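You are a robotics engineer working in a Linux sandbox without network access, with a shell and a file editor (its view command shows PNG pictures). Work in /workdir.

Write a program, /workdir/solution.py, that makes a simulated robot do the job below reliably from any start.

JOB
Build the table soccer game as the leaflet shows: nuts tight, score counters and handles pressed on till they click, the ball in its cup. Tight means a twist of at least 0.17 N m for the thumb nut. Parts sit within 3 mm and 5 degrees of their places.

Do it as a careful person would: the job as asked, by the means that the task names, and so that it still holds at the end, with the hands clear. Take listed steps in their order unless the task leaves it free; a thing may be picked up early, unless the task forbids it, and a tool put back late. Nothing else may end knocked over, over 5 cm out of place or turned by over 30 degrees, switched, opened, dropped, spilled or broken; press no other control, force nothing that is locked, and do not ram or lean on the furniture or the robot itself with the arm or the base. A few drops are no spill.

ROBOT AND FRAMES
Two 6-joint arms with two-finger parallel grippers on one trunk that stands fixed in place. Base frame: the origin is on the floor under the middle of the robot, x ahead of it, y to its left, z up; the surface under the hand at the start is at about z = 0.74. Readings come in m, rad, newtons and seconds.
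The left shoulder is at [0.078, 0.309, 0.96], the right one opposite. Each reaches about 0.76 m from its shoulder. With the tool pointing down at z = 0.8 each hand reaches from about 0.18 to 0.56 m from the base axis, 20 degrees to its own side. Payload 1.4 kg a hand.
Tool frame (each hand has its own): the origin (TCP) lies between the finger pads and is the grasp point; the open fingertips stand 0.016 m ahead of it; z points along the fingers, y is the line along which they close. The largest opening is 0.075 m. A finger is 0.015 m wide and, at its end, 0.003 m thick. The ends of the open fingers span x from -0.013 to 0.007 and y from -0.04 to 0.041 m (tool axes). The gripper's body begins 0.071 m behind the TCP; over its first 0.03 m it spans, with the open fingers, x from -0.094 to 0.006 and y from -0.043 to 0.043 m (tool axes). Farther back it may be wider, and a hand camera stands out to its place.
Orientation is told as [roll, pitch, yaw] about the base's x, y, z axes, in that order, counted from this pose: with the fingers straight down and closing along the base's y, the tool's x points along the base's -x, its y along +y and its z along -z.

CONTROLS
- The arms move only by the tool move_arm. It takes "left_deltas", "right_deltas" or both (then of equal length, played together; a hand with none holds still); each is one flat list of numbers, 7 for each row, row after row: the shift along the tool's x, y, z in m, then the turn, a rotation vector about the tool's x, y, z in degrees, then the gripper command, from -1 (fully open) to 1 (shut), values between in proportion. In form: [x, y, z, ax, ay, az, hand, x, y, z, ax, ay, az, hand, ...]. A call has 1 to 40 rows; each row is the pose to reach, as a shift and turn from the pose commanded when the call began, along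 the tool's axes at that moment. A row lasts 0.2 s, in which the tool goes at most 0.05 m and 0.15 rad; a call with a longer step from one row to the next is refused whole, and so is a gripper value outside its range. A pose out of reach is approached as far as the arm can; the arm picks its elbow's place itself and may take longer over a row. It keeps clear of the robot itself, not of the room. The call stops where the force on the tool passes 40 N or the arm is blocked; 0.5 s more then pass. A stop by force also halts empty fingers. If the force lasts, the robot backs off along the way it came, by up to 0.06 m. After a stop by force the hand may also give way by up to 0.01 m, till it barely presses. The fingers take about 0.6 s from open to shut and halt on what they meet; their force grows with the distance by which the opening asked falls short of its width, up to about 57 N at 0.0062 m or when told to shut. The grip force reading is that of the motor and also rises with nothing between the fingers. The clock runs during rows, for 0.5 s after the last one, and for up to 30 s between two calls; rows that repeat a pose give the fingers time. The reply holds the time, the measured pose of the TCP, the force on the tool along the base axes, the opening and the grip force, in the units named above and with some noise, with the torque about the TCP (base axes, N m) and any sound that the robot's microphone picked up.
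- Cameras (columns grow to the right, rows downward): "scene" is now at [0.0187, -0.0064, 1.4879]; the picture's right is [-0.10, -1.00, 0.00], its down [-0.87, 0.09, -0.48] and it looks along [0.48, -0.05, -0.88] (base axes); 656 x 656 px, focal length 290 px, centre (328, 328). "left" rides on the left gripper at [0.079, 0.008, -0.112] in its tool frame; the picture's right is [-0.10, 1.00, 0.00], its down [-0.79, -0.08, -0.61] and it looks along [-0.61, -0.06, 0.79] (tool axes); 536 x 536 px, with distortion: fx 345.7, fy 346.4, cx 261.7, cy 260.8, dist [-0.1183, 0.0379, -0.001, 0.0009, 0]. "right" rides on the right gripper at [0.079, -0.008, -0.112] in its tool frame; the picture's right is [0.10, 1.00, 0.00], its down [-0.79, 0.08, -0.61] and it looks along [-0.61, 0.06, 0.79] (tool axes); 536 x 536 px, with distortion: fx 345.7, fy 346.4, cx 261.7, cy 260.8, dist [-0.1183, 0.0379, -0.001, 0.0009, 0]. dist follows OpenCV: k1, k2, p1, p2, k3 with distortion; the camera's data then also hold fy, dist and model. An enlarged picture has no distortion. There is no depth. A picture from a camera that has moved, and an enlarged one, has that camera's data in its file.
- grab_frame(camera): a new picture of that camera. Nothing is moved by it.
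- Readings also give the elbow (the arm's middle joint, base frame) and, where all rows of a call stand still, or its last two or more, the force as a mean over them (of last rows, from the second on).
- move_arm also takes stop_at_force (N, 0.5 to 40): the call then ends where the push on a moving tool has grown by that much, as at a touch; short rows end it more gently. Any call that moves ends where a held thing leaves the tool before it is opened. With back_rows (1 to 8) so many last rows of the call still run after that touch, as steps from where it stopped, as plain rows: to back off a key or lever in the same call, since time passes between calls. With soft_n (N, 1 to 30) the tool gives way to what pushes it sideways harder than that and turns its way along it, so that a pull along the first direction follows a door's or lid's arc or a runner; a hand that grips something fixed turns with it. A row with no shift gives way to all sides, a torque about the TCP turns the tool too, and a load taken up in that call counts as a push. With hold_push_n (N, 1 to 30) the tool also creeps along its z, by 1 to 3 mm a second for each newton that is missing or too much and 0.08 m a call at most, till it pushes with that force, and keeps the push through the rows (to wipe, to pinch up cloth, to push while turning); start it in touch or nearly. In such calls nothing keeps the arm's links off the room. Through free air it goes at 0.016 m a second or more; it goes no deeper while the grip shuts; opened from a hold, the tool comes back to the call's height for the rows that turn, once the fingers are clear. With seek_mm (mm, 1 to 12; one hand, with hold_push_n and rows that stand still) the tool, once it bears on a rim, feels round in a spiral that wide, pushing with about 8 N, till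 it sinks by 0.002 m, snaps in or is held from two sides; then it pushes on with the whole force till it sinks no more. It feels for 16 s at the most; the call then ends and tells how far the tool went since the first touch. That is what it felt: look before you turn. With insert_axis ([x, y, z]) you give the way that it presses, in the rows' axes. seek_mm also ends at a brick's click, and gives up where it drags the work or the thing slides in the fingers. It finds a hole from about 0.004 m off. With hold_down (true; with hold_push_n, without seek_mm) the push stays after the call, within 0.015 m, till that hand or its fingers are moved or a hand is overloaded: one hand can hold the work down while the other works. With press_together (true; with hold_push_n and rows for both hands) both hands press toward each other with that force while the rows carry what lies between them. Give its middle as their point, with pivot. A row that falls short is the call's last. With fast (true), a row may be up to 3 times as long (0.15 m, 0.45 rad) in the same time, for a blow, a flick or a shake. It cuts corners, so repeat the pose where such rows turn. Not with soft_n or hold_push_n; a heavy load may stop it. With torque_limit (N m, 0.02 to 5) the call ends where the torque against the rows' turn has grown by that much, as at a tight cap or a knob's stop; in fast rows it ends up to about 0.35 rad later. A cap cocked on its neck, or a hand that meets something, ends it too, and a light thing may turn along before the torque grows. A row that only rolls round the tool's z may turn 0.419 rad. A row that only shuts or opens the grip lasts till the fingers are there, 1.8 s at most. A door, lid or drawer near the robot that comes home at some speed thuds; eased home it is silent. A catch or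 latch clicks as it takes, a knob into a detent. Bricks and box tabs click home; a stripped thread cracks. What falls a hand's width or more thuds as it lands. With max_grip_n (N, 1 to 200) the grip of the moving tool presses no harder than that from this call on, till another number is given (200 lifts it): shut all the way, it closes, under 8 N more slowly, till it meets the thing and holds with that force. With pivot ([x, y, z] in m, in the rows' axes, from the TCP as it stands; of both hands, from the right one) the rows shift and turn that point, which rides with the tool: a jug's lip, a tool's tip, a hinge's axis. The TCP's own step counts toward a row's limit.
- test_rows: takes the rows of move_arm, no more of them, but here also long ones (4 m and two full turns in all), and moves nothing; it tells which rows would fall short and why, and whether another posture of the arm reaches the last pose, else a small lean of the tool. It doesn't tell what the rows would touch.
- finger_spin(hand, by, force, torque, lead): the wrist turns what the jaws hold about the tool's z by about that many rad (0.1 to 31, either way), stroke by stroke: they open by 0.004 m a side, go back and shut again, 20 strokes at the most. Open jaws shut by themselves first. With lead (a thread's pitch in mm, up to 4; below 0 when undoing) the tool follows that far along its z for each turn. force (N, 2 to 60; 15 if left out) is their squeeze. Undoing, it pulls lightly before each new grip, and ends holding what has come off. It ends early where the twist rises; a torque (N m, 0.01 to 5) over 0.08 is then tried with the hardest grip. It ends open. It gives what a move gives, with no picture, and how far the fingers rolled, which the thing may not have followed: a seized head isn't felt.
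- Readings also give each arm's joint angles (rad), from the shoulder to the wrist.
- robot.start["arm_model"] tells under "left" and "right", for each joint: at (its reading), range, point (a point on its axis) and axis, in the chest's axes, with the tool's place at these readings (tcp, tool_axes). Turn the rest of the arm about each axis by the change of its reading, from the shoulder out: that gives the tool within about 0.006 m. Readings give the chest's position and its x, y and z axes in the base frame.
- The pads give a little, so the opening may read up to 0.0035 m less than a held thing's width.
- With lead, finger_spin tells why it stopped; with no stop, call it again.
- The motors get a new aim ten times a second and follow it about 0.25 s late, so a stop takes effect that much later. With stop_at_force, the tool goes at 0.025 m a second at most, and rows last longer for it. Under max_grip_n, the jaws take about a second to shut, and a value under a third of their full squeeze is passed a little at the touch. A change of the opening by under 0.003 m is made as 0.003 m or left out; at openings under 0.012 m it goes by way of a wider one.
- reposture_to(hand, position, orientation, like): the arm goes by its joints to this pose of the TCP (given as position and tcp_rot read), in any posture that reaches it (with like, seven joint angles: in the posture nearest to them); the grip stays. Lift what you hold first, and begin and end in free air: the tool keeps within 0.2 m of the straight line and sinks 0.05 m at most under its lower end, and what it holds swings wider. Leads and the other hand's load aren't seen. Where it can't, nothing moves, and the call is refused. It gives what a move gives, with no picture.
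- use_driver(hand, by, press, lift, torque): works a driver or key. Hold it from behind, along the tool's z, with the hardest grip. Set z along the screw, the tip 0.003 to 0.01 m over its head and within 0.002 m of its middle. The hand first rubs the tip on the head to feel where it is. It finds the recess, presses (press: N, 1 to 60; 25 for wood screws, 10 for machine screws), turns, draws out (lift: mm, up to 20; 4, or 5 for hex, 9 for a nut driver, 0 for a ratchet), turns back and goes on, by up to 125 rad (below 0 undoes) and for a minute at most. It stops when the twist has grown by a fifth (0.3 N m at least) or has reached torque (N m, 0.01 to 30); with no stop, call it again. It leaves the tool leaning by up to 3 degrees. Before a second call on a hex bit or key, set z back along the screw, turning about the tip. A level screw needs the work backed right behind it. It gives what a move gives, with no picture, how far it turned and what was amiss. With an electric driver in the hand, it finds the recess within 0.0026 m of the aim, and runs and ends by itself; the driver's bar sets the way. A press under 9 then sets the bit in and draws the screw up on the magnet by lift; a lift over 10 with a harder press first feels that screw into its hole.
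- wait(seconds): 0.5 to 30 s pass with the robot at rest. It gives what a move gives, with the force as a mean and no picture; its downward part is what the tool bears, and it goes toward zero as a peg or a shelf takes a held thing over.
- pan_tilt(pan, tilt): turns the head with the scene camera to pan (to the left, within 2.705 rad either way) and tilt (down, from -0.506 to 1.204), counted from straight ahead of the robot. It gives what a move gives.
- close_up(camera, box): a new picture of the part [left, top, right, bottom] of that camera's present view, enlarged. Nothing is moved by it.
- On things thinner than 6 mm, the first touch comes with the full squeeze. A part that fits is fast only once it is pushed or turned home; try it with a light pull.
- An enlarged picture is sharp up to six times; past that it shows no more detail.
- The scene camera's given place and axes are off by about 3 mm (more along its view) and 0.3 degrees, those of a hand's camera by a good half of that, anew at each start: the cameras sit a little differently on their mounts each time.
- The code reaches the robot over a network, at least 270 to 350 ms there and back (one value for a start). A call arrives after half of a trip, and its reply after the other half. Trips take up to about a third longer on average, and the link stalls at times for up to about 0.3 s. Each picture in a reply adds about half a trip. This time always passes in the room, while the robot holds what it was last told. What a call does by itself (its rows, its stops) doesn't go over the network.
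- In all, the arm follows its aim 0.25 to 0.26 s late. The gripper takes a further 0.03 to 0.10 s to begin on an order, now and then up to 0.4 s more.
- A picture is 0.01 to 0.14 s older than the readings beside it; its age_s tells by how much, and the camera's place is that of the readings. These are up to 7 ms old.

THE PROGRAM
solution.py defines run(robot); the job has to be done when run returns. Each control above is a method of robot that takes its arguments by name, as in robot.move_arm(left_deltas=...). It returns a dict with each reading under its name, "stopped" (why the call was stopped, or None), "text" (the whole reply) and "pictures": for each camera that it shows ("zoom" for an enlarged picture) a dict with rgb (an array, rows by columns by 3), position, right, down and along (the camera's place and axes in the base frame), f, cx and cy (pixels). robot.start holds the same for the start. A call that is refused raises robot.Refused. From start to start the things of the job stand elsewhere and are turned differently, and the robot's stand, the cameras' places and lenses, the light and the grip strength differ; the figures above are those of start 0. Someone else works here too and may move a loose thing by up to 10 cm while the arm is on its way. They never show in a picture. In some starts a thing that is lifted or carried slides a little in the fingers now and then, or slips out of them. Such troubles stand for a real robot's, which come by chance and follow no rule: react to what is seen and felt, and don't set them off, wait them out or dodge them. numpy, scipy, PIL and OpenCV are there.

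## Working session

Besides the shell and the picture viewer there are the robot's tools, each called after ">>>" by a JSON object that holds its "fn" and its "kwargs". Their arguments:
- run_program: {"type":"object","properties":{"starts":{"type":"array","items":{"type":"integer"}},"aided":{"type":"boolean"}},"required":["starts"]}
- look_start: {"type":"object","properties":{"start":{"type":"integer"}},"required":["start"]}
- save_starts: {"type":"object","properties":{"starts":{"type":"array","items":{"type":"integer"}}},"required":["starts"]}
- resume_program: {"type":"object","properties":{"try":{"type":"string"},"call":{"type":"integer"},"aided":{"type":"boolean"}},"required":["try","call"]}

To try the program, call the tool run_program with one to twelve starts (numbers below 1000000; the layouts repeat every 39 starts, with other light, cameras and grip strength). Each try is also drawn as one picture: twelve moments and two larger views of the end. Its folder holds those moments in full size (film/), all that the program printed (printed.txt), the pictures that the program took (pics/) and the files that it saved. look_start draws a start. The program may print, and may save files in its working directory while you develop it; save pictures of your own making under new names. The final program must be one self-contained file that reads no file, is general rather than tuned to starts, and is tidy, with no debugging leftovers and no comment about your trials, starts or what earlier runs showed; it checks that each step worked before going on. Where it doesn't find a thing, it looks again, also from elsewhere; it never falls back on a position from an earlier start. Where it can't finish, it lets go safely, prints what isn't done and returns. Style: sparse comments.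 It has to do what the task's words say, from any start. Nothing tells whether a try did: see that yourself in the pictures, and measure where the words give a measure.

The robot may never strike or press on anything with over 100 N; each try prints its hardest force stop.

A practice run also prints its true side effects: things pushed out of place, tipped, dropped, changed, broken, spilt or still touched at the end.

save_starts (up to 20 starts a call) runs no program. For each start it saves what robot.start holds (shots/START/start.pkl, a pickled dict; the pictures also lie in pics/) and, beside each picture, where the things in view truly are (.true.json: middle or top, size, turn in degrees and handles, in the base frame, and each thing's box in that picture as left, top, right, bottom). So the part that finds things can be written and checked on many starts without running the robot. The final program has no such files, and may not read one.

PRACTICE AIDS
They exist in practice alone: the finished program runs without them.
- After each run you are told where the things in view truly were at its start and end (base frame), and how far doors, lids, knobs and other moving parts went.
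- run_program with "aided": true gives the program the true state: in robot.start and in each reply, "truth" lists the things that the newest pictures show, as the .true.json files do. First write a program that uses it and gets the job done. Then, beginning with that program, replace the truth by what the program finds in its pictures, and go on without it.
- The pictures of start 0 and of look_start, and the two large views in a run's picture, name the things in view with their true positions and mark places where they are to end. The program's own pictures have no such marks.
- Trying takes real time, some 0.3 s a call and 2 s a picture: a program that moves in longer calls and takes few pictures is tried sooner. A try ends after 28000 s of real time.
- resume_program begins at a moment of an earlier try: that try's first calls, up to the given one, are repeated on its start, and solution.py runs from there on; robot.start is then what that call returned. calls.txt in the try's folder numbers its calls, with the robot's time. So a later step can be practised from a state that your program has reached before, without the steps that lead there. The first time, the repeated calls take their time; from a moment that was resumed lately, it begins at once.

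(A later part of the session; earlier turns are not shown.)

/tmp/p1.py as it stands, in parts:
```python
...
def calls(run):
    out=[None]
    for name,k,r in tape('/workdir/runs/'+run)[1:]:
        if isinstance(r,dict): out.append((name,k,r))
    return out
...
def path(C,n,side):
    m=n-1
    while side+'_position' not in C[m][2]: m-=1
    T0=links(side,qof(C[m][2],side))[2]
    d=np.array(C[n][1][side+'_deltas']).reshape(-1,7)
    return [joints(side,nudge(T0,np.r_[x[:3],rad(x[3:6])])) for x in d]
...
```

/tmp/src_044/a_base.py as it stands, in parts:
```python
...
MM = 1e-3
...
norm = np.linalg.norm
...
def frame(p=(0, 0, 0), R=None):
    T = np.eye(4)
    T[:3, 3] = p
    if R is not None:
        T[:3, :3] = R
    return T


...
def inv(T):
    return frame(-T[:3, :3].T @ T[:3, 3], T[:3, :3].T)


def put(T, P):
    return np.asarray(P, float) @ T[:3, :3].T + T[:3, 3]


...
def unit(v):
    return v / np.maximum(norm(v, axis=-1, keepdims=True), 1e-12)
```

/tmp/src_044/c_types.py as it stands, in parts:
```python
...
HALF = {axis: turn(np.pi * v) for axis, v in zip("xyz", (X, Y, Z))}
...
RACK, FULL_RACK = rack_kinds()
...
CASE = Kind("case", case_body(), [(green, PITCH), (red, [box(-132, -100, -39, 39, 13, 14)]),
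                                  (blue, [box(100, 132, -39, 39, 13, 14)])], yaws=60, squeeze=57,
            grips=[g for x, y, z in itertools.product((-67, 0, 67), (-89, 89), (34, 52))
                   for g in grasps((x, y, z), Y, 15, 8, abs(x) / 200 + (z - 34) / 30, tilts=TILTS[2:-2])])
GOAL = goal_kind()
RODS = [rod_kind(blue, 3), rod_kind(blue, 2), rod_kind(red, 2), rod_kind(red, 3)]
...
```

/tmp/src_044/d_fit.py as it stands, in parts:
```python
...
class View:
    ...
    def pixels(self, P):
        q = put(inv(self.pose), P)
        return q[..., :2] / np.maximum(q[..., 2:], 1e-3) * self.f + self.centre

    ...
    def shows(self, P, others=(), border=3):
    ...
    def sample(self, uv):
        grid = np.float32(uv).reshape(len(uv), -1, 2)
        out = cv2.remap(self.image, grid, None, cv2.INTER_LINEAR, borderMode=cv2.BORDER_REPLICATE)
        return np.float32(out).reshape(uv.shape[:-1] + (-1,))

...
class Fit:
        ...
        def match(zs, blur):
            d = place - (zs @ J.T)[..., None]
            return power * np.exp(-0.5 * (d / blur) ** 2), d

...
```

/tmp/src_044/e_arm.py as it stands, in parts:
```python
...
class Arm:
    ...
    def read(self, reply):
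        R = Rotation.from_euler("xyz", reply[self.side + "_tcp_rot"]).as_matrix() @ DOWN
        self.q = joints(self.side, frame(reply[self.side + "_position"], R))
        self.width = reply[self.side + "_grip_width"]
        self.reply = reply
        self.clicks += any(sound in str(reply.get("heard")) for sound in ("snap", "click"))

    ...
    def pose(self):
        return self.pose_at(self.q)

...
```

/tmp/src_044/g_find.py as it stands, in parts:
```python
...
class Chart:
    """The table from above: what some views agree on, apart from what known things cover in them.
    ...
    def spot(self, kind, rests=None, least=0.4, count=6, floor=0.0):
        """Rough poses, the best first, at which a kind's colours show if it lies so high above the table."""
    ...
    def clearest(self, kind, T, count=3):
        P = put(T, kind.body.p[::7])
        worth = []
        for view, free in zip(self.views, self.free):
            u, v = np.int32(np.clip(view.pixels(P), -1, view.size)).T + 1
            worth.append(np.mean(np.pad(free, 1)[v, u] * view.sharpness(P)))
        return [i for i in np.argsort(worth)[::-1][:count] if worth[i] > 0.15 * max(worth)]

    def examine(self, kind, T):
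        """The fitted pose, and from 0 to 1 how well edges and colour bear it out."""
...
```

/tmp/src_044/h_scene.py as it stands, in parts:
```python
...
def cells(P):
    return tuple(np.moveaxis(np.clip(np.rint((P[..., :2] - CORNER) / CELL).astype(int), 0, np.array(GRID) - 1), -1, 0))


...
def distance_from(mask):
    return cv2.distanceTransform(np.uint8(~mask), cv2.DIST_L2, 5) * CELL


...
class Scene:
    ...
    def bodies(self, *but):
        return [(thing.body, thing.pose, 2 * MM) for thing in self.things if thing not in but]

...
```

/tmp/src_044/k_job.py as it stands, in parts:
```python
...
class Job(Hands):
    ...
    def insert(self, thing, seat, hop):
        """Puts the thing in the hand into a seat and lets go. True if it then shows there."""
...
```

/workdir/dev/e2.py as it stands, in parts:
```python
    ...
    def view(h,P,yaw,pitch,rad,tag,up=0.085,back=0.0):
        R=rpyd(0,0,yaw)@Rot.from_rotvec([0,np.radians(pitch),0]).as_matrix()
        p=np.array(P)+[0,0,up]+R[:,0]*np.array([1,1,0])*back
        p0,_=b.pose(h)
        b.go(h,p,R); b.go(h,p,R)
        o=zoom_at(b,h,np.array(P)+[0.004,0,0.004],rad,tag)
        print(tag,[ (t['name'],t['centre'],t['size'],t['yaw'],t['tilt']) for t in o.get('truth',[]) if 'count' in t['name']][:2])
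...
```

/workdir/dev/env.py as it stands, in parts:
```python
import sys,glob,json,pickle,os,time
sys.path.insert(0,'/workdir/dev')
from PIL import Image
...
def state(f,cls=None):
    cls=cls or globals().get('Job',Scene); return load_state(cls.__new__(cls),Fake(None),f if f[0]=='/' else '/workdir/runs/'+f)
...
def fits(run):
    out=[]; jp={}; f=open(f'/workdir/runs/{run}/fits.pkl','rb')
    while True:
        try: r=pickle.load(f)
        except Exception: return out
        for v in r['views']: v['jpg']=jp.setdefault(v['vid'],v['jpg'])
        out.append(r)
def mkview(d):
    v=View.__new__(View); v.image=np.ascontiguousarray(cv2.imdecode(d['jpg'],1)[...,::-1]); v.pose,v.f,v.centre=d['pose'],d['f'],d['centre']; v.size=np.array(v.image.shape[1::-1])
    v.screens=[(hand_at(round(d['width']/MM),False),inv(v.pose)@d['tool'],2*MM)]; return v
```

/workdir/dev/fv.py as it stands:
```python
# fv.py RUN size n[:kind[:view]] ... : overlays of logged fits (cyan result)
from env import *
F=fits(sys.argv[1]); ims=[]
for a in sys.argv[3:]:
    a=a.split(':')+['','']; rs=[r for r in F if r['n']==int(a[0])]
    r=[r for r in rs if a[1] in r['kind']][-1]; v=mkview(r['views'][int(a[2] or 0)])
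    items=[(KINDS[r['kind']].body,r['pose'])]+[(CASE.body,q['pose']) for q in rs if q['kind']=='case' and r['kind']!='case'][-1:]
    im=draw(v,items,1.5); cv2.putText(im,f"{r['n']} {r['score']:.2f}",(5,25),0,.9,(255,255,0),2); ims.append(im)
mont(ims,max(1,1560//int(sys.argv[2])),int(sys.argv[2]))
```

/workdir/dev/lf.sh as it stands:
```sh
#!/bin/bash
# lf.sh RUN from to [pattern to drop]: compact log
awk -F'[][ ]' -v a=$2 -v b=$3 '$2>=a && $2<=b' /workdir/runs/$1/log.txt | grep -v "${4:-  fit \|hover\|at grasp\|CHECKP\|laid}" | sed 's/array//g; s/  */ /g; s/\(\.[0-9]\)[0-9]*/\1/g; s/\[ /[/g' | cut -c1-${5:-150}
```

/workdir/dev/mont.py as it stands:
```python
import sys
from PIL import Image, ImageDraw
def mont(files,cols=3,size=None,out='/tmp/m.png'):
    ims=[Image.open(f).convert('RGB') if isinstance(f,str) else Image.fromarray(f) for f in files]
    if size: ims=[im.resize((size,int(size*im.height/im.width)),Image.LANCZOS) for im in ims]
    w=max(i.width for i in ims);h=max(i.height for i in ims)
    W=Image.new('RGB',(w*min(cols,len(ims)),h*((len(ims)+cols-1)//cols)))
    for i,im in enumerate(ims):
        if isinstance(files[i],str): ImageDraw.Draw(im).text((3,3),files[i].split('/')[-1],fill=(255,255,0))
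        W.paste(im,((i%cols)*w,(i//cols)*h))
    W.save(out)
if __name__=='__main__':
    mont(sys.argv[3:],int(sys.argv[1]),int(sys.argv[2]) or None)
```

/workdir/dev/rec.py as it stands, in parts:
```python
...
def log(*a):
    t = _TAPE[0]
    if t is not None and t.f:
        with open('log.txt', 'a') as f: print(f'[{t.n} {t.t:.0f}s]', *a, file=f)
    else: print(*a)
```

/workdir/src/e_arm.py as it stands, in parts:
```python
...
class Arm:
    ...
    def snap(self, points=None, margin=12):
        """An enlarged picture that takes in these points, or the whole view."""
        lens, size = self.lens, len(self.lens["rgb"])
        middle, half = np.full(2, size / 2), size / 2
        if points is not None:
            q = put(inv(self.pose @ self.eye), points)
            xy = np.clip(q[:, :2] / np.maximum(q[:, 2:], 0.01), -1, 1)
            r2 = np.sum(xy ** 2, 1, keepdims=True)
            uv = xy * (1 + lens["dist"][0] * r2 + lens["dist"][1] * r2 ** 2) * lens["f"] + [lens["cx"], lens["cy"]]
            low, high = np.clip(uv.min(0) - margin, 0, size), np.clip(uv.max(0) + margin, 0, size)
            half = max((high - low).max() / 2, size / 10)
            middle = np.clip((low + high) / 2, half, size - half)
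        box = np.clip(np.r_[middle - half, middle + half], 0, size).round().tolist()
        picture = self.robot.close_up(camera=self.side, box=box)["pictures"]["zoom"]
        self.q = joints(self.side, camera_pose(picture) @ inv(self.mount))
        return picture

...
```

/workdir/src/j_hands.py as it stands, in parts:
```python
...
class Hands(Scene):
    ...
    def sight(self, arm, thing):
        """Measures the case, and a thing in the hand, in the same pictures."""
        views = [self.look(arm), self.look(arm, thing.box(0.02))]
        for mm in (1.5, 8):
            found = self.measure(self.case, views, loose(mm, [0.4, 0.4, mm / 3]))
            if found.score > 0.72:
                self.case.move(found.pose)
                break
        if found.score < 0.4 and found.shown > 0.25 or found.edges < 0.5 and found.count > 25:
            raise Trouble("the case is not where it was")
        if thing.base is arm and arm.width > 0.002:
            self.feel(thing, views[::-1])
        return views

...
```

```bash
cd /workdir; cat src/g_find.py; cat src/c_parts.py; sed -n '1,87p' src/b_solid.py
```

```text
# ---------------------------------------------------------------- finding things by colour

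class Chart:
    """The table from above: what some views agree on, apart from what known things cover in them.

    A base is a known thing that is searched like the table.
    """

    def __init__(self, views, known=(), base=None):
        self.views, self.known, self.base = views, known, base
        covers = [other for other in known if base is None or other[0] is not base.body]
        self.free = [view.open & ~view.shadow(covers) for view in views]
        self.layers = {}

    def layer(self, tint=None, level=0.0):
        """How much of each cell has this colour at this height; with no colour, how much is bare."""
        if (tint, level) not in self.layers:
            total, seen = np.zeros((2, *GRID), np.float32)
            for view, free in zip(self.views, self.free):
                weight = view.sharpness(GROUND[::5, ::5] + [2 * CELL, 2 * CELL, 0])
                weight = cv2.resize(np.float32(weight), GRID[::-1])
                total += weight * view.from_above((tint(view.image) if tint else view.bare) * free, level)
                seen += weight * view.from_above(free, level)
            self.layers[tint, level] = total / (seen + 0.02)
        return self.layers[tint, level]

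    def spot(self, kind, rests=None, least=0.4, count=6, floor=0.0):
        """Rough poses, the best first, at which a kind's colours show if it lies so high above the table."""
        found = []
        for rest in range(len(kind.rests)) if rests is None else rests:
            plans = [self.layer(tint, level + floor) for tint, level, _ in kind.stencils(rest, 0.0)]
            at = np.argwhere(sum(plans) > 0.5)
            if len(at) < 12:
                continue
            low, high = np.maximum(at.min(0) - 20, 0), at.max(0) + 20
            plans = [plan[low[0]:high[0], low[1]:high[1]] for plan in plans]
            yaws = kind.headings(rest)
            scores = np.array([sum(cv2.filter2D(plan, -1, stencil, borderType=cv2.BORDER_CONSTANT)
                                   for plan, (*_, stencil) in zip(plans, kind.stencils(rest, yaw))) for yaw in yaws])
            best = scores.max(0)
            for i, j in np.argwhere((best > least) & (best == cv2.dilate(best, np.ones((13, 13))))):
                pose = flat(*CELLS[low[0] + i, low[1] + j], yaws[scores[:, i, j].argmax()], TABLE + floor) @ kind.rests[rest]
                found.append((best[i, j], pose))
        return sorted(found, key=lambda f: -f[0])[:count]

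    def clearest(self, kind, T, count=3):
        P = put(T, kind.body.p[::7])
        worth = []
        for view, free in zip(self.views, self.free):
            u, v = np.int32(np.clip(view.pixels(P), -1, view.size)).T + 1
            worth.append(np.mean(np.pad(free, 1)[v, u] * view.sharpness(P)))
        return [i for i in np.argsort(worth)[::-1][:count] if worth[i] > 0.15 * max(worth)]

    def examine(self, kind, T):
        """The fitted pose, and from 0 to 1 how well edges and colour bear it out."""
        chosen = self.clearest(kind, T)
        spread = resting(T, 4, 6 * (kind.yaws > 1), *(7, 6) * bool(self.base))
        found = fit([self.views[i] for i in chosen], kind.body, T, spread, self.known, kind.tint)
        both = either = 1e-6
        for i in chosen:
            view = self.views[i]
            near = view.shadow([(kind.body, found.pose, 5 * MM)]) & self.free[i]
            own, tinted = view.shadow([(kind.paint, found.pose, 0)])[near], kind.patches[0][0](view.image[near])
            both, either = both + own @ tinted, either + np.maximum(own, tinted).sum()
        return found, both / either


def find_landmark(view, kind, others=()):
    """The case or the full rack, in a picture whose camera may be some degrees off."""
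    best = Fit(None)
    for _, T in Chart([view]).spot(kind, least=0.2, count=3):
        sight = T[:3, :3].T @ (T[:3, 3] - view.pose[:3, 3])
        spread = loose(4, 3.5)
        spread[:3, :3] += np.outer(sight, sight) * 0.04 ** 2
        found = fit([view], kind.body, T, spread, others, rounds=2)
        found = fit([view], kind.body, found.pose, spread / 2, others)
        best = max(best, found, key=lambda f: f.score * (f.count > 100))
        if best.score > 0.65:
            break
    return best




@functools.lru_cache(None)
def hand_at(width, camera=True):
    """Fingers, gripper body and camera in the tool's frame, at this opening."""
    solids = [box(-96, 6, -45, 45, -100, -62), box(-78, -10, -34, 34, -240, -100)]
    solids += [box(-10, 98, -24, 24, -134, -98)] * camera
    for s in (1, -1):
        def ring(z, x0, x1, thick):
            inner, outer = s * width / 2, s * (width / 2 + thick)
            return [(x0, inner, z), (x1, inner, z), (x1, outer, z), (x0, outer, z)]
        solids += [[ring(16, -12, 2, 3), ring(-25, -52, 4, 16)],
                   [ring(-25, -52, 4, 16), ring(-48, -96, 5, 26), ring(-71, -96, 6, 26)]]
    return Body(solids, step=10)


def sphere(r, at, sides=16):
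    return lathe([(r * np.sin(a), r * np.cos(a)) for a in np.linspace(-1.35, 1.35, sides // 2)], at, sides=sides)


def slotted_wall(span, slots, bottom, top):
    cuts = [-span] + [x + e * 3.8 for x in slots for e in (-1, 1)] + [span]
    return [box(-span, span, 83, 95, 0, bottom)] + [box(a, b, 83, 95, bottom, top) for a, b in zip(cuts[::2], cuts[1::2])]


def mirrored(solids, *axes):
    for axis in axes:
        solids = solids + [np.asarray(s) * (1 - 2 * np.eye(3)[axis]) for s in solids]
    return solids


FEET = 4
SLOTS = (-100, -34, 34, 100)
CUP = (-163.8, -68)
MEN = {2: (-28, 28), 3: (-46, 0, 46)}


def case_body():
    z = 10.2
    solids = [box(-150, 150, -83, 83, 0, 10), lathe([(28, 12.8), (35.7, 12.8)], (*CUP, 0))]
    solids += mirrored(slotted_wall(150, SLOTS, 47, 54), 1)
    solids += mirrored([box(150, 172.5, -40, 40, 0, 10), box(172.5, 175.5, -40, 40, 0, 17.5)], 0)
    solids += mirrored([box(138, 150, 31, 83, 0, 54), lathe([(54, 3), (76.5, 3), (78, 2)], (132, 89, 0), sides=12),
                        lathe([(54, 2.3), (62, 1.5)], (144, 42, 0), sides=12)], 0, 1)
    marks = circle(7.9, (*CUP, 35.7))
    stripes = outline((132, 76.7, z), (-132, 76.7, z), (-132, -76.7, z), (132, -76.7, z), (132, 76.7, z))
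    stripes += [((0, -76.7, z), (0, 76.7, z))] + circle(24.4, (0, 0, z), sides=48)
    for s in (1, -1):
        stripes += outline((s * 132, 39.5, z), (s * 99.9, 39.5, z), (s * 99.9, -39.5, z), (s * 132, -39.5, z))
        marks += [((s * 138, -83, z), (s * 138, 83, z)), ((-138, s * 83, z), (138, s * 83, z))]
    feet = box(-100, 100, -60, 60, 0, FEET)
    return Body([s + Z * FEET for s in solids] + [feet], marks + Z * FEET, stripes + Z * FEET)


def goal_body():
    solids = [box(12, 15, -27.2, 27.2, 0, 40), box(-15, 12, -27.2, 27.2, 37, 40), box(-15, -12, -27.2, 27.2, 30, 37)]
    solids += mirrored([box(-15, 15, 27.2, 30, 0, 40), box(-2, 1.2, 30, 36, 0, 40)], 1)
    net = outline(*[(x, y, 40.2) for x, y in ((-9.6, 22.8), (9.6, 22.8), (9.6, -22.8), (-9.6, -22.8), (-9.6, 22.8))])
    return Body([s - [0, 0, 20] for s in solids], np.array(net) - [0, 0, 20], step=3)


def rod_solids(men):
    """The coloured solids and the others; the bare end points along y."""
    painted = [lathe([(-122, 4), (-113, 4)], axis=1, sides=12)]
    plain = [lathe([(-113, 3), (149.5, 3)], axis=1, sides=12)] + mirrored([lathe([(63, 6), (69, 6)], axis=1, sides=12)], 1)
    for y in MEN[men]:
        painted += [box(-4.9, 4.9, y - 7.3, y + 7.3, -11.7, 6.9), sphere(5, (0, y, 13), 10),
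                    box(-3.7, 3.7, y - 5.6, y + 5.6, -35.6, -30)]
        plain += [box(-3.8, 3.8, y - 5.5, y + 5.5, -30, -11.7)]
    return painted, plain


def counter_solids():
    painted = [box(-6.9, 6.9, -49.9, 49.9, 0, 9.8)] + mirrored([box(-4.7, 4.7, 31.3, 35.4, 9.8, 24)], 1)
    beads = [lathe([(-3, 4.6), (-1.5, 5.9), (1.5, 5.9), (3, 4.6)], (0, 7.5 * i, 17.5), 1, 10) for i in range(-2, 3)]
    return painted + beads[::2], beads[1::2]


# ---------------------------------------------------------------- solid models (dimensions in mm)

def box(x0, x1, y0, y1, z0, z1):
    return np.array([[(x0, y0, z), (x1, y0, z), (x1, y1, z), (x0, y1, z)] for z in (z0, z1)], float)


def lathe(profile, at=(0, 0, 0), axis=2, sides=16):
    """A convex body of revolution from (height, radius) pairs."""
    a = (np.arange(sides) + 0.5) * 2 * np.pi / sides
    rings = np.array([np.c_[r * np.cos(a), r * np.sin(a), np.full(sides, h)] for h, r in profile])
    return np.roll(rings, axis - 2, axis=2) + at


def circle(r, at=(0, 0, 0), axis=2, sides=24):
    ring = lathe([(0, r)], at, axis, sides)[0]
    return list(zip(ring, np.roll(ring, -1, 0)))


def outline(*corners):
    return list(zip(corners[:-1], corners[1:]))


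class Body:
    """Convex solids, with sample points on their edges and on marks drawn on them."""

    def __init__(self, solids, marks=(), stripes=(), step=4.0):
        self.solids = [np.asarray(s, float) * MM for s in solids]
        planes, self.first, edges = [], [], []
        for s in self.solids:
            mid, nxt = s.mean((0, 1)), np.roll(s, -1, 1)
            side = unit(np.cross(nxt[1:] - s[:-1], s[1:] - nxt[:-1]))
            side *= np.sign(np.sum(side * (s[:-1] + nxt[1:] - 2 * mid), -1))[..., None]
            caps = [unit(np.cross(r[1] - r[0], r[2] - r[0])) for r in (s[0], s[-1])]
            caps = [n * np.sign(n @ (r[0] - mid)) for n, r in zip(caps, (s[0], s[-1]))]
            normals = np.r_[side.reshape(-1, 3), caps]
            self.first.append(sum(map(len, planes)))
            planes.append(np.c_[normals, -(s.reshape(-1, 3) @ normals.T).max(0)])
            bands = [np.tile(caps[0], (s.shape[1], 1)), *side, np.tile(caps[1], (s.shape[1], 1))]
            for i, ring in enumerate(s):
                edges += zip(ring, nxt[i], bands[i], bands[i + 1], itertools.repeat(0))
                if i:
                    edges += zip(s[i - 1], ring, bands[i], np.roll(bands[i], 1, 0), itertools.repeat(0))
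        self.planes = np.concatenate(planes)
        for kind, lines in ((1, marks), (2, stripes)):
            edges += [(np.array(a) * MM, np.array(b) * MM, Z, Z, kind) for a, b in lines]
        rows = []
        for a, b, n1, n2, kind in edges:
            n = int(norm(b - a) / (step * MM) + 0.613) or 1
            rows += [np.r_[a + (b - a) * (i + 0.5) / n, unit(b - a), n1, n2, kind, norm(b - a) / n]
                     for i in range(n)]
        rows = np.array(rows)
        p, n1, n2 = rows[:, :3], rows[:, 6:9], rows[:, 9:12]
        covered = self.inside(p + (n1 - n2) * 2e-4) != self.inside(p + (n2 - n1) * 2e-4)
        buried = self.inside(p + (n1 + n2) * 2e-4)
        square = np.abs(np.sum(n1 * n2, 1)) < 0.1
        rows = rows[(rows[:, 12] > 0) | ~(buried | (covered & square))]
        self.p, self.dir, self.n1, self.n2 = (rows[:, i:i + 3] for i in (0, 3, 6, 9))
        self.kind, self.length = rows[:, 12].astype(int), rows[:, 13]
        self.sharp = np.sum(self.n1 * self.n2, 1) < 0.3
        self.corners = np.concatenate([s.reshape(-1, 3) for s in self.solids])
        self.low, self.high = self.corners.min(0), self.corners.max(0)

    def distance(self, P):
        """A lower bound of each point's distance from the body; negative inside."""
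        s = P @ self.planes[:, :3].T + self.planes[:, 3]
        return np.maximum.reduceat(s, self.first, 1).min(1)

    def inside(self, P):
        return self.distance(P) < 0

    def hides(self, P, eye, grow):
        sp = (P @ self.planes[:, :3].T + (self.planes[:, 3] - grow)).astype(np.float32)
        se = (self.planes[:, :3] @ eye + self.planes[:, 3] - grow).astype(np.float32)
        t = sp / (sp - se + 1e-12)
        enter = np.where(sp > 0, np.where(se > 0, 2, t), 0)
        leave = np.where((se > 0) & (sp <= 0), t, 1)
        return (np.maximum.reduceat(enter, self.first, 1) < np.minimum.reduceat(leave, self.first, 1)).any(1)

    def seen(self, eye):
        """The samples that form a visible edge from this eye point, and which of them are outlines."""
        v = eye - self.p
        f1, f2 = np.sum(v * self.n1, 1) > 0, np.sum(v * self.n2, 1) > 0
        i = np.flatnonzero((f1 != f2) | (self.sharp & f1) | (self.kind > 0))
        i = i[~self.hides(self.p[i], eye, -0.15 * MM)]
        return i, (f1 != f2)[i]
```

```bash
cd /workdir/dev; export OMP_NUM_THREADS=1; cat > /tmp/g1.py <<'E'
import sys; sys.path.insert(0,'/workdir/dev')
from env import *
runs=[os.path.basename(d) for d in sorted(glob.glob('/workdir/runs/04[234]_start*')) if os.path.exists(d+'/fits.pkl')]
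G=[]
for run in runs:
    for r in fits(run):
        if r['kind']=='goal': r['run']=run; G.append(r)
pickle.dump(G,open('/tmp/goalfits.pkl','wb')); print(len(G))
u=np.arange(-32,32,.2); faces={'top':([0,0,20],Y,X,Z),'back':([15,0,0],Y,Z,X),'inback':([12,0,0],Y,Z,-X),'intop':([0,0,17],Y,X,-Z)}
ims=[]
for name,(o,a,b,n) in faces.items():
    acc=0;k=0
    P=(np.array(o)+u[None,:,None]*a+np.arange(-22,22,.2)[:,None,None]*b)*MM
    for r in G:
        if r['score']<.75: continue
        T=r['pose']; v=r['views'][0]; d=unit(put(inv(T),v['pose'][:3,3])-np.array(o)*MM)
        if d@n>.6:
            V=mkview(v); im=V.sample(V.pixels(put(T,P.reshape(-1,3))).reshape(*P.shape[:2],2)); acc=acc+im/im[60:160,60:260].mean(); k+=1
    print(name,k)
    if k:
        g=acc/k; ims.append(np.uint8(np.clip(g*130,0,255)))
        g=g.mean(2)
        for ax,c in ((0,u),(1,np.arange(-22,22,.2))):
            p=(g[80:140].mean(0) if ax==0 else g[:,80:240].mean(1)); p=cv2.GaussianBlur(p[None],(0,0),4)[0]
            i=np.flatnonzero((p[1:-1]<p[:-2])&(p[1:-1]<p[2:]))+1; print('  minima',c[i].round(1))
cv2.imwrite('/tmp/m.png',cv2.resize(np.hstack(ims),None,fx=1.5,fy=1.5)[...,::-1])
E
python3 /tmp/g1.py
```

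```text
576
top 243
  minima [-27.2 -20.2 -14.6  -8.8  -3.    2.8   8.6  14.4  20.4  27.2]
  minima [-17.2  -7.2  -3.4   0.4   4.2   8.   18.8]
back 13
  minima [-22.6 -16.6  -9.6  -3.6   3.8   9.8  16.   22.2]
  minima [-14.2  -7.2  -1.    5.6   7.   12.8]
inback 4
  minima [-29.8 -23.2 -16.6 -10.   -3.4   3.4   9.8  16.6  23.   28.6]
  minima [-3.2  1.4  5.4  9.2 13.  16.4]
intop 0
```

View /tmp/m.png

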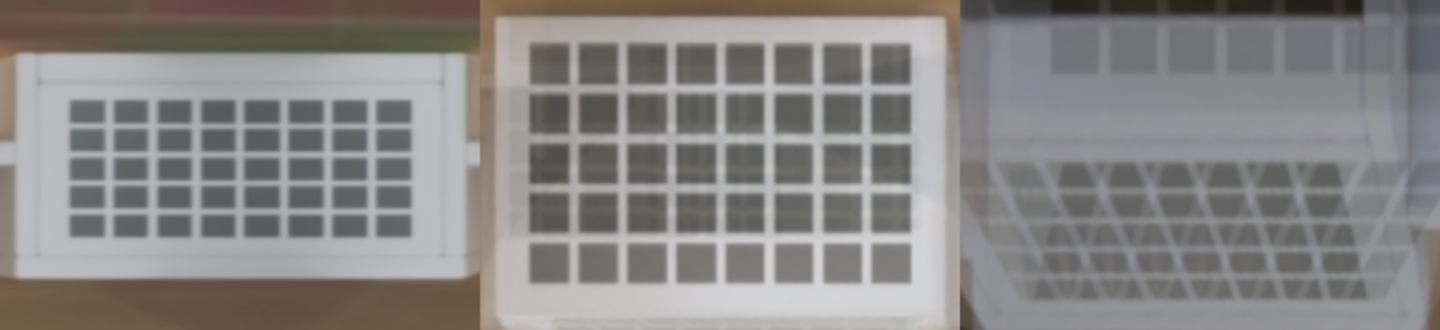

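```bash
cd /workdir/dev; export OMP_NUM_THREADS=1; cat > /tmp/net.py <<'E'
NETS = [(frame(np.array(at) * MM, np.transpose([Y, up, np.cross(Y, up)])), pitch, half)
        for at, up, pitch, half in (((0.4, 0, 20), -X, (5.8, 3.8), 13), ((15, 0, -0.3), Z, (6.5, 6.6), 18.5), ((12, 0, -0.3), -Z, (6.5, 6.6), 16))]
def netting(view, T, others):
    best = 0.0
    for face, pitch, half in NETS:
        F = T @ face
        eye = put(inv(F), view.pose[:3, 3])
        uv = np.dstack(np.meshgrid(np.arange(-31, 31.1, 0.5), np.arange(-half - 2.5, half + 2.6, 0.5)))
        P = put(F, np.pad(uv.reshape(-1, 2), [(0, 0), (0, 1)]) * MM)
        shown = view.shows(P[::7] + F[:3, 2] * 0.0005, [*others, (GOAL.body, T, 0)])
        if eye[2] < 0.3 * norm(eye) or shown.mean() < 0.5:
            continue
        grey = np.log(view.sample(view.pixels(P).reshape(uv.shape)).mean(2) + 8)
        holes = np.all((np.abs(uv) < np.multiply(pitch, (4, 2.5))) & (np.abs((uv / pitch + [0, 0.5]) % 1 - 0.5) < 0.41), 2)
        blur = 2 * (0.3 + 1.1 * norm(eye) / view.f / MM)
        pattern = cv2.GaussianBlur(np.float32(~holes), (0, 0), blur)
        fine = lambda a: a - K * cv2.GaussianBlur(a, (0, 0), 5)
        best = max(best, cv2.matchTemplate(fine(grey), fine(pattern)[5:-5, 5:-5], cv2.TM_CCOEFF_NORMED).max())
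    return best
E
cat > /tmp/g2.py <<'E'
import sys; sys.path.insert(0,'/workdir/dev')
from env import *
exec(open('/tmp/net.py').read())
runs=[d for d in sorted(glob.glob('/workdir/runs/04[234]_start*'))][int(sys.argv[1])::2]
for d in runs:
    f=sorted(glob.glob(d+'/state*.pkl'))[0]; S=state(f); S.things=[t for t in S.things if t.kind in (CASE,RACK,*RODS)]
    chart=Chart(S.album,S.bodies()); out=[]
    allowed=distance_from(S.table)<.01
    spots=[s for s in chart.spot(GOAL,[0],least=.15,count=200) if allowed[cells(s[1][:3,3])]]
    for i,(l,T) in enumerate(spots[:25]):
        found,ov=chart.examine(GOAL,T); n=[]
        for K in (0,.8,1):
            n.append(max(netting(chart.views[j],found.pose@F,chart.known) for j in chart.clearest(GOAL,T) for F in (np.eye(4),frame(R=HALF['z']))))
        out.append((n[1],i,l,found.score,ov,n,found.pose[:2,3]*1000))
    out.sort(key=lambda o:-o[0]); print(os.path.basename(d),len(spots))
    for o in out[:4]: print('   #%d l %.2f e %.2f o %.2f'%o[1:5],np.array(o[5]),o[6].round())
E
python3 /tmp/g2.py 0 > /tmp/o0.txt 2>&1 & python3 /tmp/g2.py 1 > /tmp/o1.txt 2>&1; wait; paste /tmp/o0.txt /tmp/o1.txt | expand -t 66
```

```text
042_start10 12                                                    042_start11 14
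   #2 l 0.62 e 0.63 o 0.88 [0.88 0.9  0.9 ] [ 444. -354.]            #0 l 0.81 e 0.52 o 0.85 [0.91 0.87 0.86] [ 406. -466.]
   #0 l 0.75 e 0.62 o 0.78 [0.86 0.83 0.82] [519. -55.]              #1 l 0.66 e 0.56 o 0.84 [0.86 0.8  0.81] [ 371. -286.]
   #6 l 0.44 e 0.15 o 0.64 [0.54 0.39 0.15] [821.  26.]              #4 l 0.41 e 0.13 o 0.41 [0.34 0.34 0.35] [828. 124.]
   #4 l 0.53 e 0.20 o 0.75 [0.14 0.36 0.42] [841. -59.]              #2 l 0.55 e 0.10 o 0.49 [0.48 0.31 0.32] [719. 197.]
042_start12 12                                                    042_start13 16
   #1 l 0.77 e 0.56 o 0.81 [0.89 0.89 0.92] [ 509. -420.]            #1 l 0.66 e 0.55 o 0.80 [0.85 0.89 0.88] [ 426. -338.]
   #0 l 0.78 e 0.68 o 0.88 [0.86 0.8  0.81] [ 389. -265.]            #0 l 0.72 e 0.64 o 0.69 [0.86 0.84 0.84] [283. -66.]
   #9 l 0.18 e 0.12 o 0.47 [0.32 0.31 0.26] [820. -13.]              #12 l 0.19 e 0.03 o 0.15 [0.63 0.61 0.37] [672. 643.]
   #3 l 0.48 e 0.11 o 0.64 [0.04 0.3  0.22] [813. 172.]              #3 l 0.47 e 0.21 o 0.57 [0.39 0.36 0.43] [720. 141.]
042_start14 25                                                    042_start17 18
   #0 l 0.83 e 0.64 o 0.92 [0.88 0.82 0.83] [ 402. -479.]            #1 l 0.73 e 0.61 o 0.77 [0.88 0.83 0.84] [ 380. -335.]
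   #1 l 0.69 e 0.54 o 0.53 [0.86 0.78 0.78] [ 291. -285.]            #0 l 0.77 e 0.55 o 0.73 [0.82 0.8  0.8 ] [294. -42.]
   #14 l 0.40 e 0.15 o 0.55 [0.7  0.62 0.42] [707. 703.]             #5 l 0.45 e 0.17 o 0.65 [0.34 0.34 0.35] [660. -28.]
   #2 l 0.48 e 0.21 o 0.68 [0.54 0.42 0.23] [833. 239.]              #9 l 0.36 e 0.06 o 0.42 [0.38 0.29 0.25] [714.  96.]
042_start2 25                                                     042_start4 14
   #0 l 0.72 e 0.57 o 0.88 [0.93 0.9  0.9 ] [ 369. -336.]            #1 l 0.58 e 0.39 o 0.77 [0.87 0.91 0.89] [ 610. -358.]
   #1 l 0.71 e 0.69 o 0.93 [0.91 0.9  0.9 ] [ 262. -323.]            #0 l 0.62 e 0.53 o 0.70 [0.81 0.76 0.78] [ 335. -348.]
   #2 l 0.50 e 0.18 o 0.51 [0.32 0.46 0.47] [ 693. -143.]            #2 l 0.57 e 0.17 o 0.58 [0.53 0.48 0.43] [828. 174.]
   #15 l 0.34 e 0.17 o 0.68 [0.25 0.37 0.38] [751.  58.]             #3 l 0.53 e 0.12 o 0.56 [0.49 0.41 0.35] [832. 135.]
042_start7 23                                                     042_start9 27
   #1 l 0.77 e 0.59 o 0.73 [0.89 0.85 0.85] [ 376. -293.]            #0 l 0.82 e 0.71 o 0.93 [0.92 0.87 0.86] [ 375. -341.]
   #0 l 0.77 e 0.58 o 0.75 [0.8  0.85 0.85] [ 257. -301.]            #1 l 0.70 e 0.54 o 0.79 [0.87 0.83 0.83] [ 591. -318.]
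   #21 l 0.17 e 0.08 o 0.23 [0.52 0.4  0.31] [833. 495.]             #11 l 0.36 e 0.08 o 0.33 [0.53 0.41 0.36] [706.  38.]
   #22 l 0.16 e 0.10 o 0.23 [0.48 0.37 0.33] [833. 470.]             #6 l 0.40 e 0.17 o 0.51 [0.27 0.4  0.4 ] [697. -86.]
043_start11 12                                                    043_start3 10
   #0 l 0.81 e 0.52 o 0.85 [0.91 0.86 0.86] [ 406. -466.]            #0 l 0.77 e 0.55 o 0.86 [0.88 0.88 0.91] [ 556. -451.]
   #1 l 0.66 e 0.56 o 0.84 [0.86 0.81 0.8 ] [ 371. -286.]            #2 l 0.58 e 0.54 o 0.80 [0.88 0.76 0.81] [ 737. -242.]
   #2 l 0.56 e 0.11 o 0.49 [0.47 0.33 0.33] [719. 196.]              #7 l 0.25 e 0.04 o 0.22 [0.4  0.38 0.26] [720. 662.]
   #6 l 0.31 e 0.04 o 0.24 [0.39 0.31 0.17] [580. 641.]              #1 l 0.59 e 0.26 o 0.75 [0.12 0.28 0.28] [ 839. -263.]
043_start4 16                                                     043_start7 24
   #1 l 0.58 e 0.39 o 0.77 [0.87 0.91 0.89] [ 610. -358.]            #1 l 0.76 e 0.60 o 0.73 [0.8  0.84 0.85] [ 257. -300.]
   #0 l 0.59 e 0.50 o 0.63 [0.83 0.76 0.78] [ 335. -348.]            #0 l 0.77 e 0.56 o 0.78 [0.86 0.82 0.82] [ 376. -293.]
   #14 l 0.22 e 0.01 o 0.13 [0.43 0.42 0.34] [589. 624.]             #21 l 0.17 e 0.09 o 0.23 [0.51 0.44 0.4 ] [833. 497.]
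   #6 l 0.44 e 0.13 o 0.32 [0.54 0.4  0.33] [695.  85.]              #22 l 0.16 e 0.09 o 0.22 [0.5  0.42 0.37] [833. 470.]
043_start9 28                                                     044_start18 17
   #0 l 0.82 e 0.71 o 0.94 [0.91 0.88 0.87] [ 375. -341.]            #1 l 0.69 e 0.59 o 0.68 [0.87 0.86 0.86] [ 305. -223.]
   #1 l 0.70 e 0.66 o 0.81 [0.87 0.84 0.83] [ 589. -319.]            #0 l 0.76 e 0.53 o 0.76 [0.85 0.78 0.8 ] [ 419. -369.]
   #11 l 0.37 e 0.11 o 0.32 [0.53 0.41 0.37] [705.  35.]             #11 l 0.33 e 0.11 o 0.38 [0.45 0.29 0.28] [ 762. -194.]
   #7 l 0.40 e 0.16 o 0.50 [0.29 0.39 0.39] [697. -86.]              #15 l 0.30 e 0.05 o 0.46 [0.32 0.26 0.16] [746. 660.]
044_start19 17                                                    044_start20 23
   #0 l 0.82 e 0.59 o 0.92 [0.95 0.91 0.88] [ 308. -464.]            #0 l 0.84 e 0.52 o 0.76 [0.91 0.88 0.88] [ 355. -441.]
   #1 l 0.67 e 0.44 o 0.72 [0.92 0.9  0.9 ] [ 237. -301.]            #1 l 0.71 e 0.59 o 0.74 [0.88 0.84 0.84] [ 270. -317.]
   #7 l 0.41 e 0.13 o 0.49 [0.45 0.52 0.51] [ 654. -162.]            #17 l 0.26 e 0.04 o 0.13 [0.51 0.41 0.3 ] [830. 500.]
   #3 l 0.44 e 0.19 o 0.35 [0.41 0.42 0.39] [840. 688.]              #3 l 0.52 e 0.21 o 0.82 [0.08 0.39 0.26] [ 770. -300.]
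044_start21 15                                                    044_start22 24
   #1 l 0.67 e 0.60 o 0.69 [0.9  0.89 0.92] [ 561. -324.]            #1 l 0.73 e 0.48 o 0.79 [0.92 0.9  0.89] [ 503. -359.]
   #0 l 0.81 e 0.57 o 0.87 [0.91 0.88 0.87] [ 503. -460.]            #0 l 0.77 e 0.73 o 0.84 [0.91 0.88 0.88] [ 250. -369.]
   #2 l 0.53 e 0.21 o 0.55 [0.27 0.41 0.44] [652. -93.]              #3 l 0.51 e 0.17 o 0.25 [0.48 0.48 0.44] [829. 404.]
   #14 l 0.19 e 0.04 o 0.26 [0.37 0.32 0.24] [659. 658.]             #2 l 0.56 e 0.13 o 0.22 [0.51 0.45 0.39] [827. 445.]
044_start23 34                                                    044_start24 12
   #0 l 0.70 e 0.53 o 0.85 [0.92 0.86 0.85] [ 341. -359.]            #0 l 0.79 e 0.69 o 0.88 [0.92 0.9  0.89] [ 258. -342.]
   #1 l 0.60 e 0.34 o 0.44 [0.88 0.84 0.85] [ 294. -526.]            #1 l 0.68 e 0.62 o 0.91 [0.87 0.84 0.85] [ 350. -333.]
   #2 l 0.50 e 0.18 o 0.61 [0.09 0.43 0.34] [ 681. -181.]            #11 l 0.16 e 0.05 o 0.14 [0.34 0.33 0.28] [832.  65.]
   #12 l 0.42 e 0.06 o 0.40 [0.24 0.41 0.46] [622. 691.]             #10 l 0.17 e 0.01 o 0.13 [0.43 0.33 0.2 ] [598. 616.]
044_start25 14                                                    044_start26 15
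   #0 l 0.78 e 0.49 o 0.86 [0.73 0.73 0.75] [ 298. -364.]            #0 l 0.80 e 0.63 o 0.77 [0.89 0.85 0.84] [ 538. -391.]
   #1 l 0.68 e 0.46 o 0.91 [0.77 0.72 0.75] [ 402. -367.]            #1 l 0.79 e 0.66 o 0.82 [0.88 0.84 0.85] [ 269. -399.]
   #13 l 0.16 e 0.03 o 0.17 [0.68 0.56 0.46] [ 581. -567.]           #6 l 0.50 e 0.28 o 0.62 [0.31 0.38 0.37] [674. 170.]
   #4 l 0.51 e 0.22 o 0.68 [0.17 0.38 0.26] [ 817. -236.]            #7 l 0.45 e 0.21 o 0.60 [0.23 0.37 0.38] [674. 127.]
044_start49 13                                                    
   #1 l 0.65 e 0.55 o 0.83 [0.91 0.87 0.89] [ 444. -354.]         
   #0 l 0.76 e 0.42 o 0.71 [0.89 0.85 0.85] [521. -56.]           
   #3 l 0.49 e 0.21 o 0.76 [0.07 0.38 0.4 ] [840. -59.]           
   #2 l 0.60 e 0.13 o 0.64 [0.17 0.22 0.24] [ 826. -333.]         
```

```bash
cd /workdir/dev; export OMP_NUM_THREADS=1; ./lf.sh 044_start49 60 330 "hover\|at grasp\|CHECKP\|laid\|peck\|slide\|fit case" 120 | grep -v "found [^g]" | head -50; cat > /tmp/raw.py <<'E'
import sys; sys.path.insert(0,'/workdir/dev'); sys.path.insert(0,'/tmp')
from p1 import *
ims=[]
for a in sys.argv[2:]:
    run,ns=a.split(':'); C=calls(run if '_' in run else '044_start'+run)
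    for n in ns.split(','):
        n=int(n)
        while C[n][0]!='close_up': n+=1
        im=np.array(Image.open(C[n][2]['pictures']['zoom']['file']).convert('RGB')); cv2.putText(im,f'{run}:{n}',(5,30),0,1,(255,255,0),2); ims.append(im)
mont(ims,1560//int(sys.argv[1]),int(sys.argv[1]))
E
python3 /tmp/raw.py 390 18:167,169,171,173 23:121,123,125,127
```

```text
[62 147s] fit goal [1.0 -2.4 -0.0 -0.2 0.1 -0.1] 0.6 = 0.4 0.9 97
[62 147s] face goal -1.0 False
[62 147s] route goal 1 hops 2.0 right 4 checks [368.1 -206.1] tilts 0.0 0.0
[62 147s] route goal 1 hops 3.0 right 4 checks [368.1 -206.1] tilts 15.0 15.0
[64 153s] fit goal [1.1 -1.3 -0.2 -0.2 -0.1 0.2 ] 0.7 = 0.6 0.9 95
[67 159s] fit goal [-0.7 0.6 -0.1 0.0 0.1 0.1 ] 0.7 = 0.6 0.9 103
[70 168s] width 29.4 30.0 [-0.2 0.1 0.8 -0.0 0.0 0.0]
[73 176s] fit goal [0.2 -0.5 -0.6 -0.0 0.1 0.1] 0.7 = 0.6 0.7 151
[76 180s] fit goal [0.2 -0.5 -0.6 -0.1 0.1 0.0] 0.7 = 0.5 0.7 148
[79 186s] fit goal [0.3 -0.5 -0.6 -0.2 0.1 0.0] 0.7 = 0.5 0.7 137
[85 196s] fit goal [0.3 -1.4 0.7 -1.6 0.2 -0.4] 0.7 = 0.6 0.9 150
[85 196s] fit goal [-0.3 -5.9 7.3 -4.9 0.9 0.2] 0.7 = 0.6 0.8 172
[85 196s] seated goal [0.3 -1.4 0.7 -1.6 0.2 -0.4] 0.7
[85 196s] DONE goal
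[85 196s] stand goal 11.4 [435. -170.] -24 [3819106.6 0.0]
[85 196s] route red score counter 1 hops 3.6 right 4 checks [325. -405.] tilts 0.0 0.0
[87 204s] fit red score counter [-0.4 -0.8 -0.6 -0.1 0.2 -0.5] 0.9 = 0.8 0.8 193
[90 210s] fit red score counter [0.0 -0.3 0.1 0.0 -0.6 -0.2] 0.9 = 0.8 0.7 187
[93 219s] width 22.5 23.7 [0.5 0.1 1.0 -0.0 -0.0 0.0]
[95 227s] fit red score counter [0.2 0.1 0.7 -0.1 0.9 0.1] 0.9 = 0.8 0.8 162
[99 234s] route case 1 hops 2.1 right 4 checks [435. -170.] tilts 7.0 7.0
[108 262s] width 11.7 15.0 [1.0 0.1 0.8 0.3 0.2 -0.1]
[131 298s] case off [-2.7 -4.2 0. 0. 0. -0.2 ]
[131 298s] route goal 2 hops 5.8 right 8 checks [385. -510.] tilts 15.0 15.0
[133 304s] fit goal [2.3 0.9 -0.6 -0.2 -0.1 0.4] 0.5 = 0.4 0.4 94
[133 304s] fit goal [2.4 0.8 -0.7 -0.2 -0.1 0.4] 0.5 = 0.4 0.4 94
[176 411s] TROUBLE a goal was not found
[185 437s] offer goal [522.6 -52.2 760. ] 77 0.4 False
[185 437s] offer goal [536.3 -39.9 755. ] 78 0.1 False
[188 448s] offer goal [520.6 -53.6 760. ] 78 0.3 False
[201 478s] offer goal [522.9 -51.9 760. ] 77 0.2 False
[201 478s] found goal [522.9 -51.9 760. ] 77 0.2
[201 478s] route goal 2 hops 5.8 right 8 checks [385. -510.] tilts 15.0 15.0
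[203 487s] fit goal [-0.5 1.1 -0.2 0.1 -0.2 -0.2] 0.6 = 0.5 0.5 113
[203 487s] face goal -1.0 None
[205 492s] fit goal [-1.5 -0.0 -0.8 -0.3 0.1 -0.1] 0.5 = 0.5 0.4 97
[205 492s] fit goal [-1.6 0.0 -0.6 -0.3 0.1 -0.1] 0.5 = 0.5 0.4 97
[213 506s] offer goal [522.1 -54.0 760. ] 78 0.1 False
[246 591s] TROUBLE a goal was not found
[255 617s] offer goal [522.1 -52.2 760. ] 77 0.4 False
[255 617s] offer goal [535.8 -40. 755. ] 78 0.1 False
[258 628s] offer goal [520.4 -53.3 760. ] 78 0.3 False
[258 628s] offer goal [520.6 -53.5 760. ] 78 0.1 False
[273 662s] offer goal [523.2 -52.9 760. ] 78 0.2 False
[273 662s] found goal [523.2 -52.9 760. ] 78 0.2
[273 662s] route goal 2 hops 5.8 right 8 checks [385. -510.] tilts 15.0 15.0
[275 670s] fit goal [-2.7 0.3 -1.1 -0.1 -0.2 -0.7] 0.5 = 0.4 0.4 94
[275 670s] fit goal [-2.9 0.5 -0.8 -0.0 -0.2 -0.7] 0.5 = 0.4 0.4 94
[283 684s] offer goal [521.6 -54.4 760. ] 77 0.1 False
[293 709s] offer goal [524.1 -56.1 760. ] 77 0.1 False
```

View /tmp/m.png

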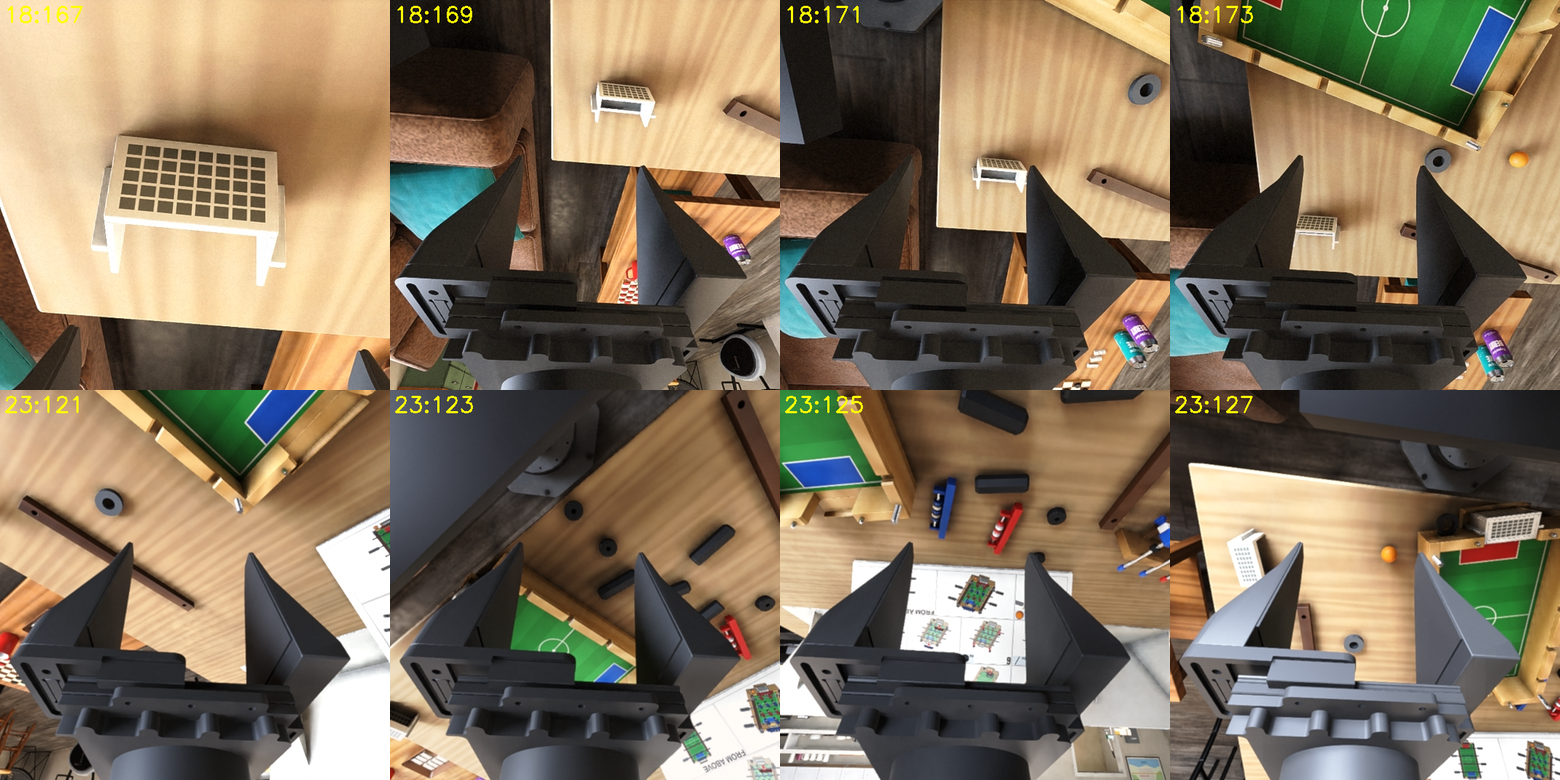

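```bash
cd /workdir/dev; export OMP_NUM_THREADS=1; cat > /tmp/s1.py <<'E'
import re,glob,collections,numpy as np
D=collections.defaultdict(list)
for d in sorted(glob.glob('/workdir/runs/04[24]_start*')):
    run=d.split('/')[-1]; per=collections.defaultdict(list)
    for l in open(d+'/log.txt'):
        m=re.match(r'\[(\d+) \d+s\]   fit (.*?) \[.*\] (\S+) = (\S+) (\S+) (\d+)',l)
        if m: per[m[2].replace('red ','').replace('blue ','').replace('attack ','').replace('defense ','')].append((int(m[1]),*map(float,m.groups()[2:])))
    print(run.ljust(12),' '.join('%s %d/%d'%(k[:7],len({x[0] for x in v if max(y[1] for y in v if y[0]==x[0])<.58}),len({x[0] for x in v})) for k,v in sorted(per.items())))
E
python3 /tmp/s1.py; python3 fv.py 044_start26 260 532:nut 536:nut 562:nut 546:nut 482:case 506:nut; cp /tmp/m.png /tmp/m1.png;  python3 fv.py 044_start23 260 737:nut 745:nut 754:case 760:case 819:nut 1053 ; python3 -c "
import cv2,numpy as np; a,b=cv2.imread('/tmp/m1.png'),cv2.imread('/tmp/m.png'); w=max(a.shape[1],b.shape[1]); cv2.imwrite('/tmp/m.png',np.vstack([np.pad(x,[(0,0),(0,w-x.shape[1]),(0,0)]) for x in (a,b)]))"
```

```text
042_start10  case 2/282 goal 1/20 handle 3/133 rod 4/46 score c 1/29 side ra 0/13 thumb n 13/83
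042_start11  ball 0/11 case 6/184 goal 1/20 handle 0/53 rod 0/45 score c 0/23 side ra 0/14 thumb n 0/78
042_start12  ball 0/3 case 0/369 goal 0/17 handle 0/188 rod 13/41 score c 0/25 side ra 0/14 thumb n 2/94
042_start13  case 61/365 goal 0/16 handle 0/211 rod 0/44 score c 1/31 side ra 4/18 thumb n 0/135
042_start14  ball 0/12 case 2/176 goal 0/14 handle 2/58 rod 8/54 score c 0/28 side ra 3/20 thumb n 0/77
042_start17  ball 9/39 case 4/213 goal 0/15 handle 0/56 rod 0/47 score c 1/34 side ra 0/15 thumb n 1/89
042_start2   ball 3/11 case 2/176 goal 0/17 handle 1/54 rod 2/47 score c 0/26 side ra 3/19 thumb n 0/78
042_start4   ball 0/6 case 0/198 goal 0/16 handle 0/6 rod 11/43 score c 0/11 side ra 0/28 thumb n 0/74
042_start7   ball 0/11 case 2/193 goal 0/17 handle 0/62 rod 0/47 score c 0/27 side ra 1/16 thumb n 10/93
042_start9   ball 1/15 case 3/195 goal 0/23 handle 0/57 rod 8/50 score c 0/48 side ra 0/14 thumb n 11/75
044_start18  case 13/229 goal 7/17 handle 0/52 rod 15/42 score c 1/46 side ra 0/13 thumb n 35/83
044_start19  ball 0/3 case 5/205 goal 1/17 handle 0/45 rod 4/43 score c 0/29 side ra 0/18 thumb n 0/73
044_start20  ball 0/11 case 0/203 goal 0/14 handle 0/49 rod 4/45 score c 1/65 side ra 1/16 thumb n 0/105
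044_start21  ball 1/12 case 2/203 goal 0/15 handle 0/71 rod 8/62 score c 0/49 side ra 1/15 thumb n 9/80
044_start22  case 62/188 goal 1/22 handle 0/17 rod 4/43 score c 0/36 side ra 0/17 thumb n 0/44
044_start23  ball 1/3 case 2/159 goal 0/7 handle 1/18 rod 3/39 score c 0/23 side ra 0/15 thumb n 22/61
044_start24  ball 3/31 case 7/198 goal 1/20 handle 0/68 rod 0/48 score c 0/25 side ra 1/14 thumb n 2/79
044_start25  case 120/235 goal 0/15 handle 0/10 rod 12/56 score c 1/13 side ra 0/19 thumb n 0/59
044_start26  case 2/146 goal 0/15 handle 0/13 rod 0/47 score c 0/29 side ra 0/13 thumb n 5/65
044_start49  ball 1/12 case 2/194 goal 5/23 handle 0/63 rod 0/48 score c 0/32 side ra 0/13 thumb n 8/81Traceback (most recent call last):
  File "/workdir/dev/fv.py", line 6, in <module>
    r=[r for r in rs if a[1] in r['kind']][-1]; v=mkview(r['views'][int(a[2] or 0)])
      ~~~~~~~~~~~~~~~~~~~~~~~~~~~~~~~~~~~~^^^^
IndexError: list index out of range
```

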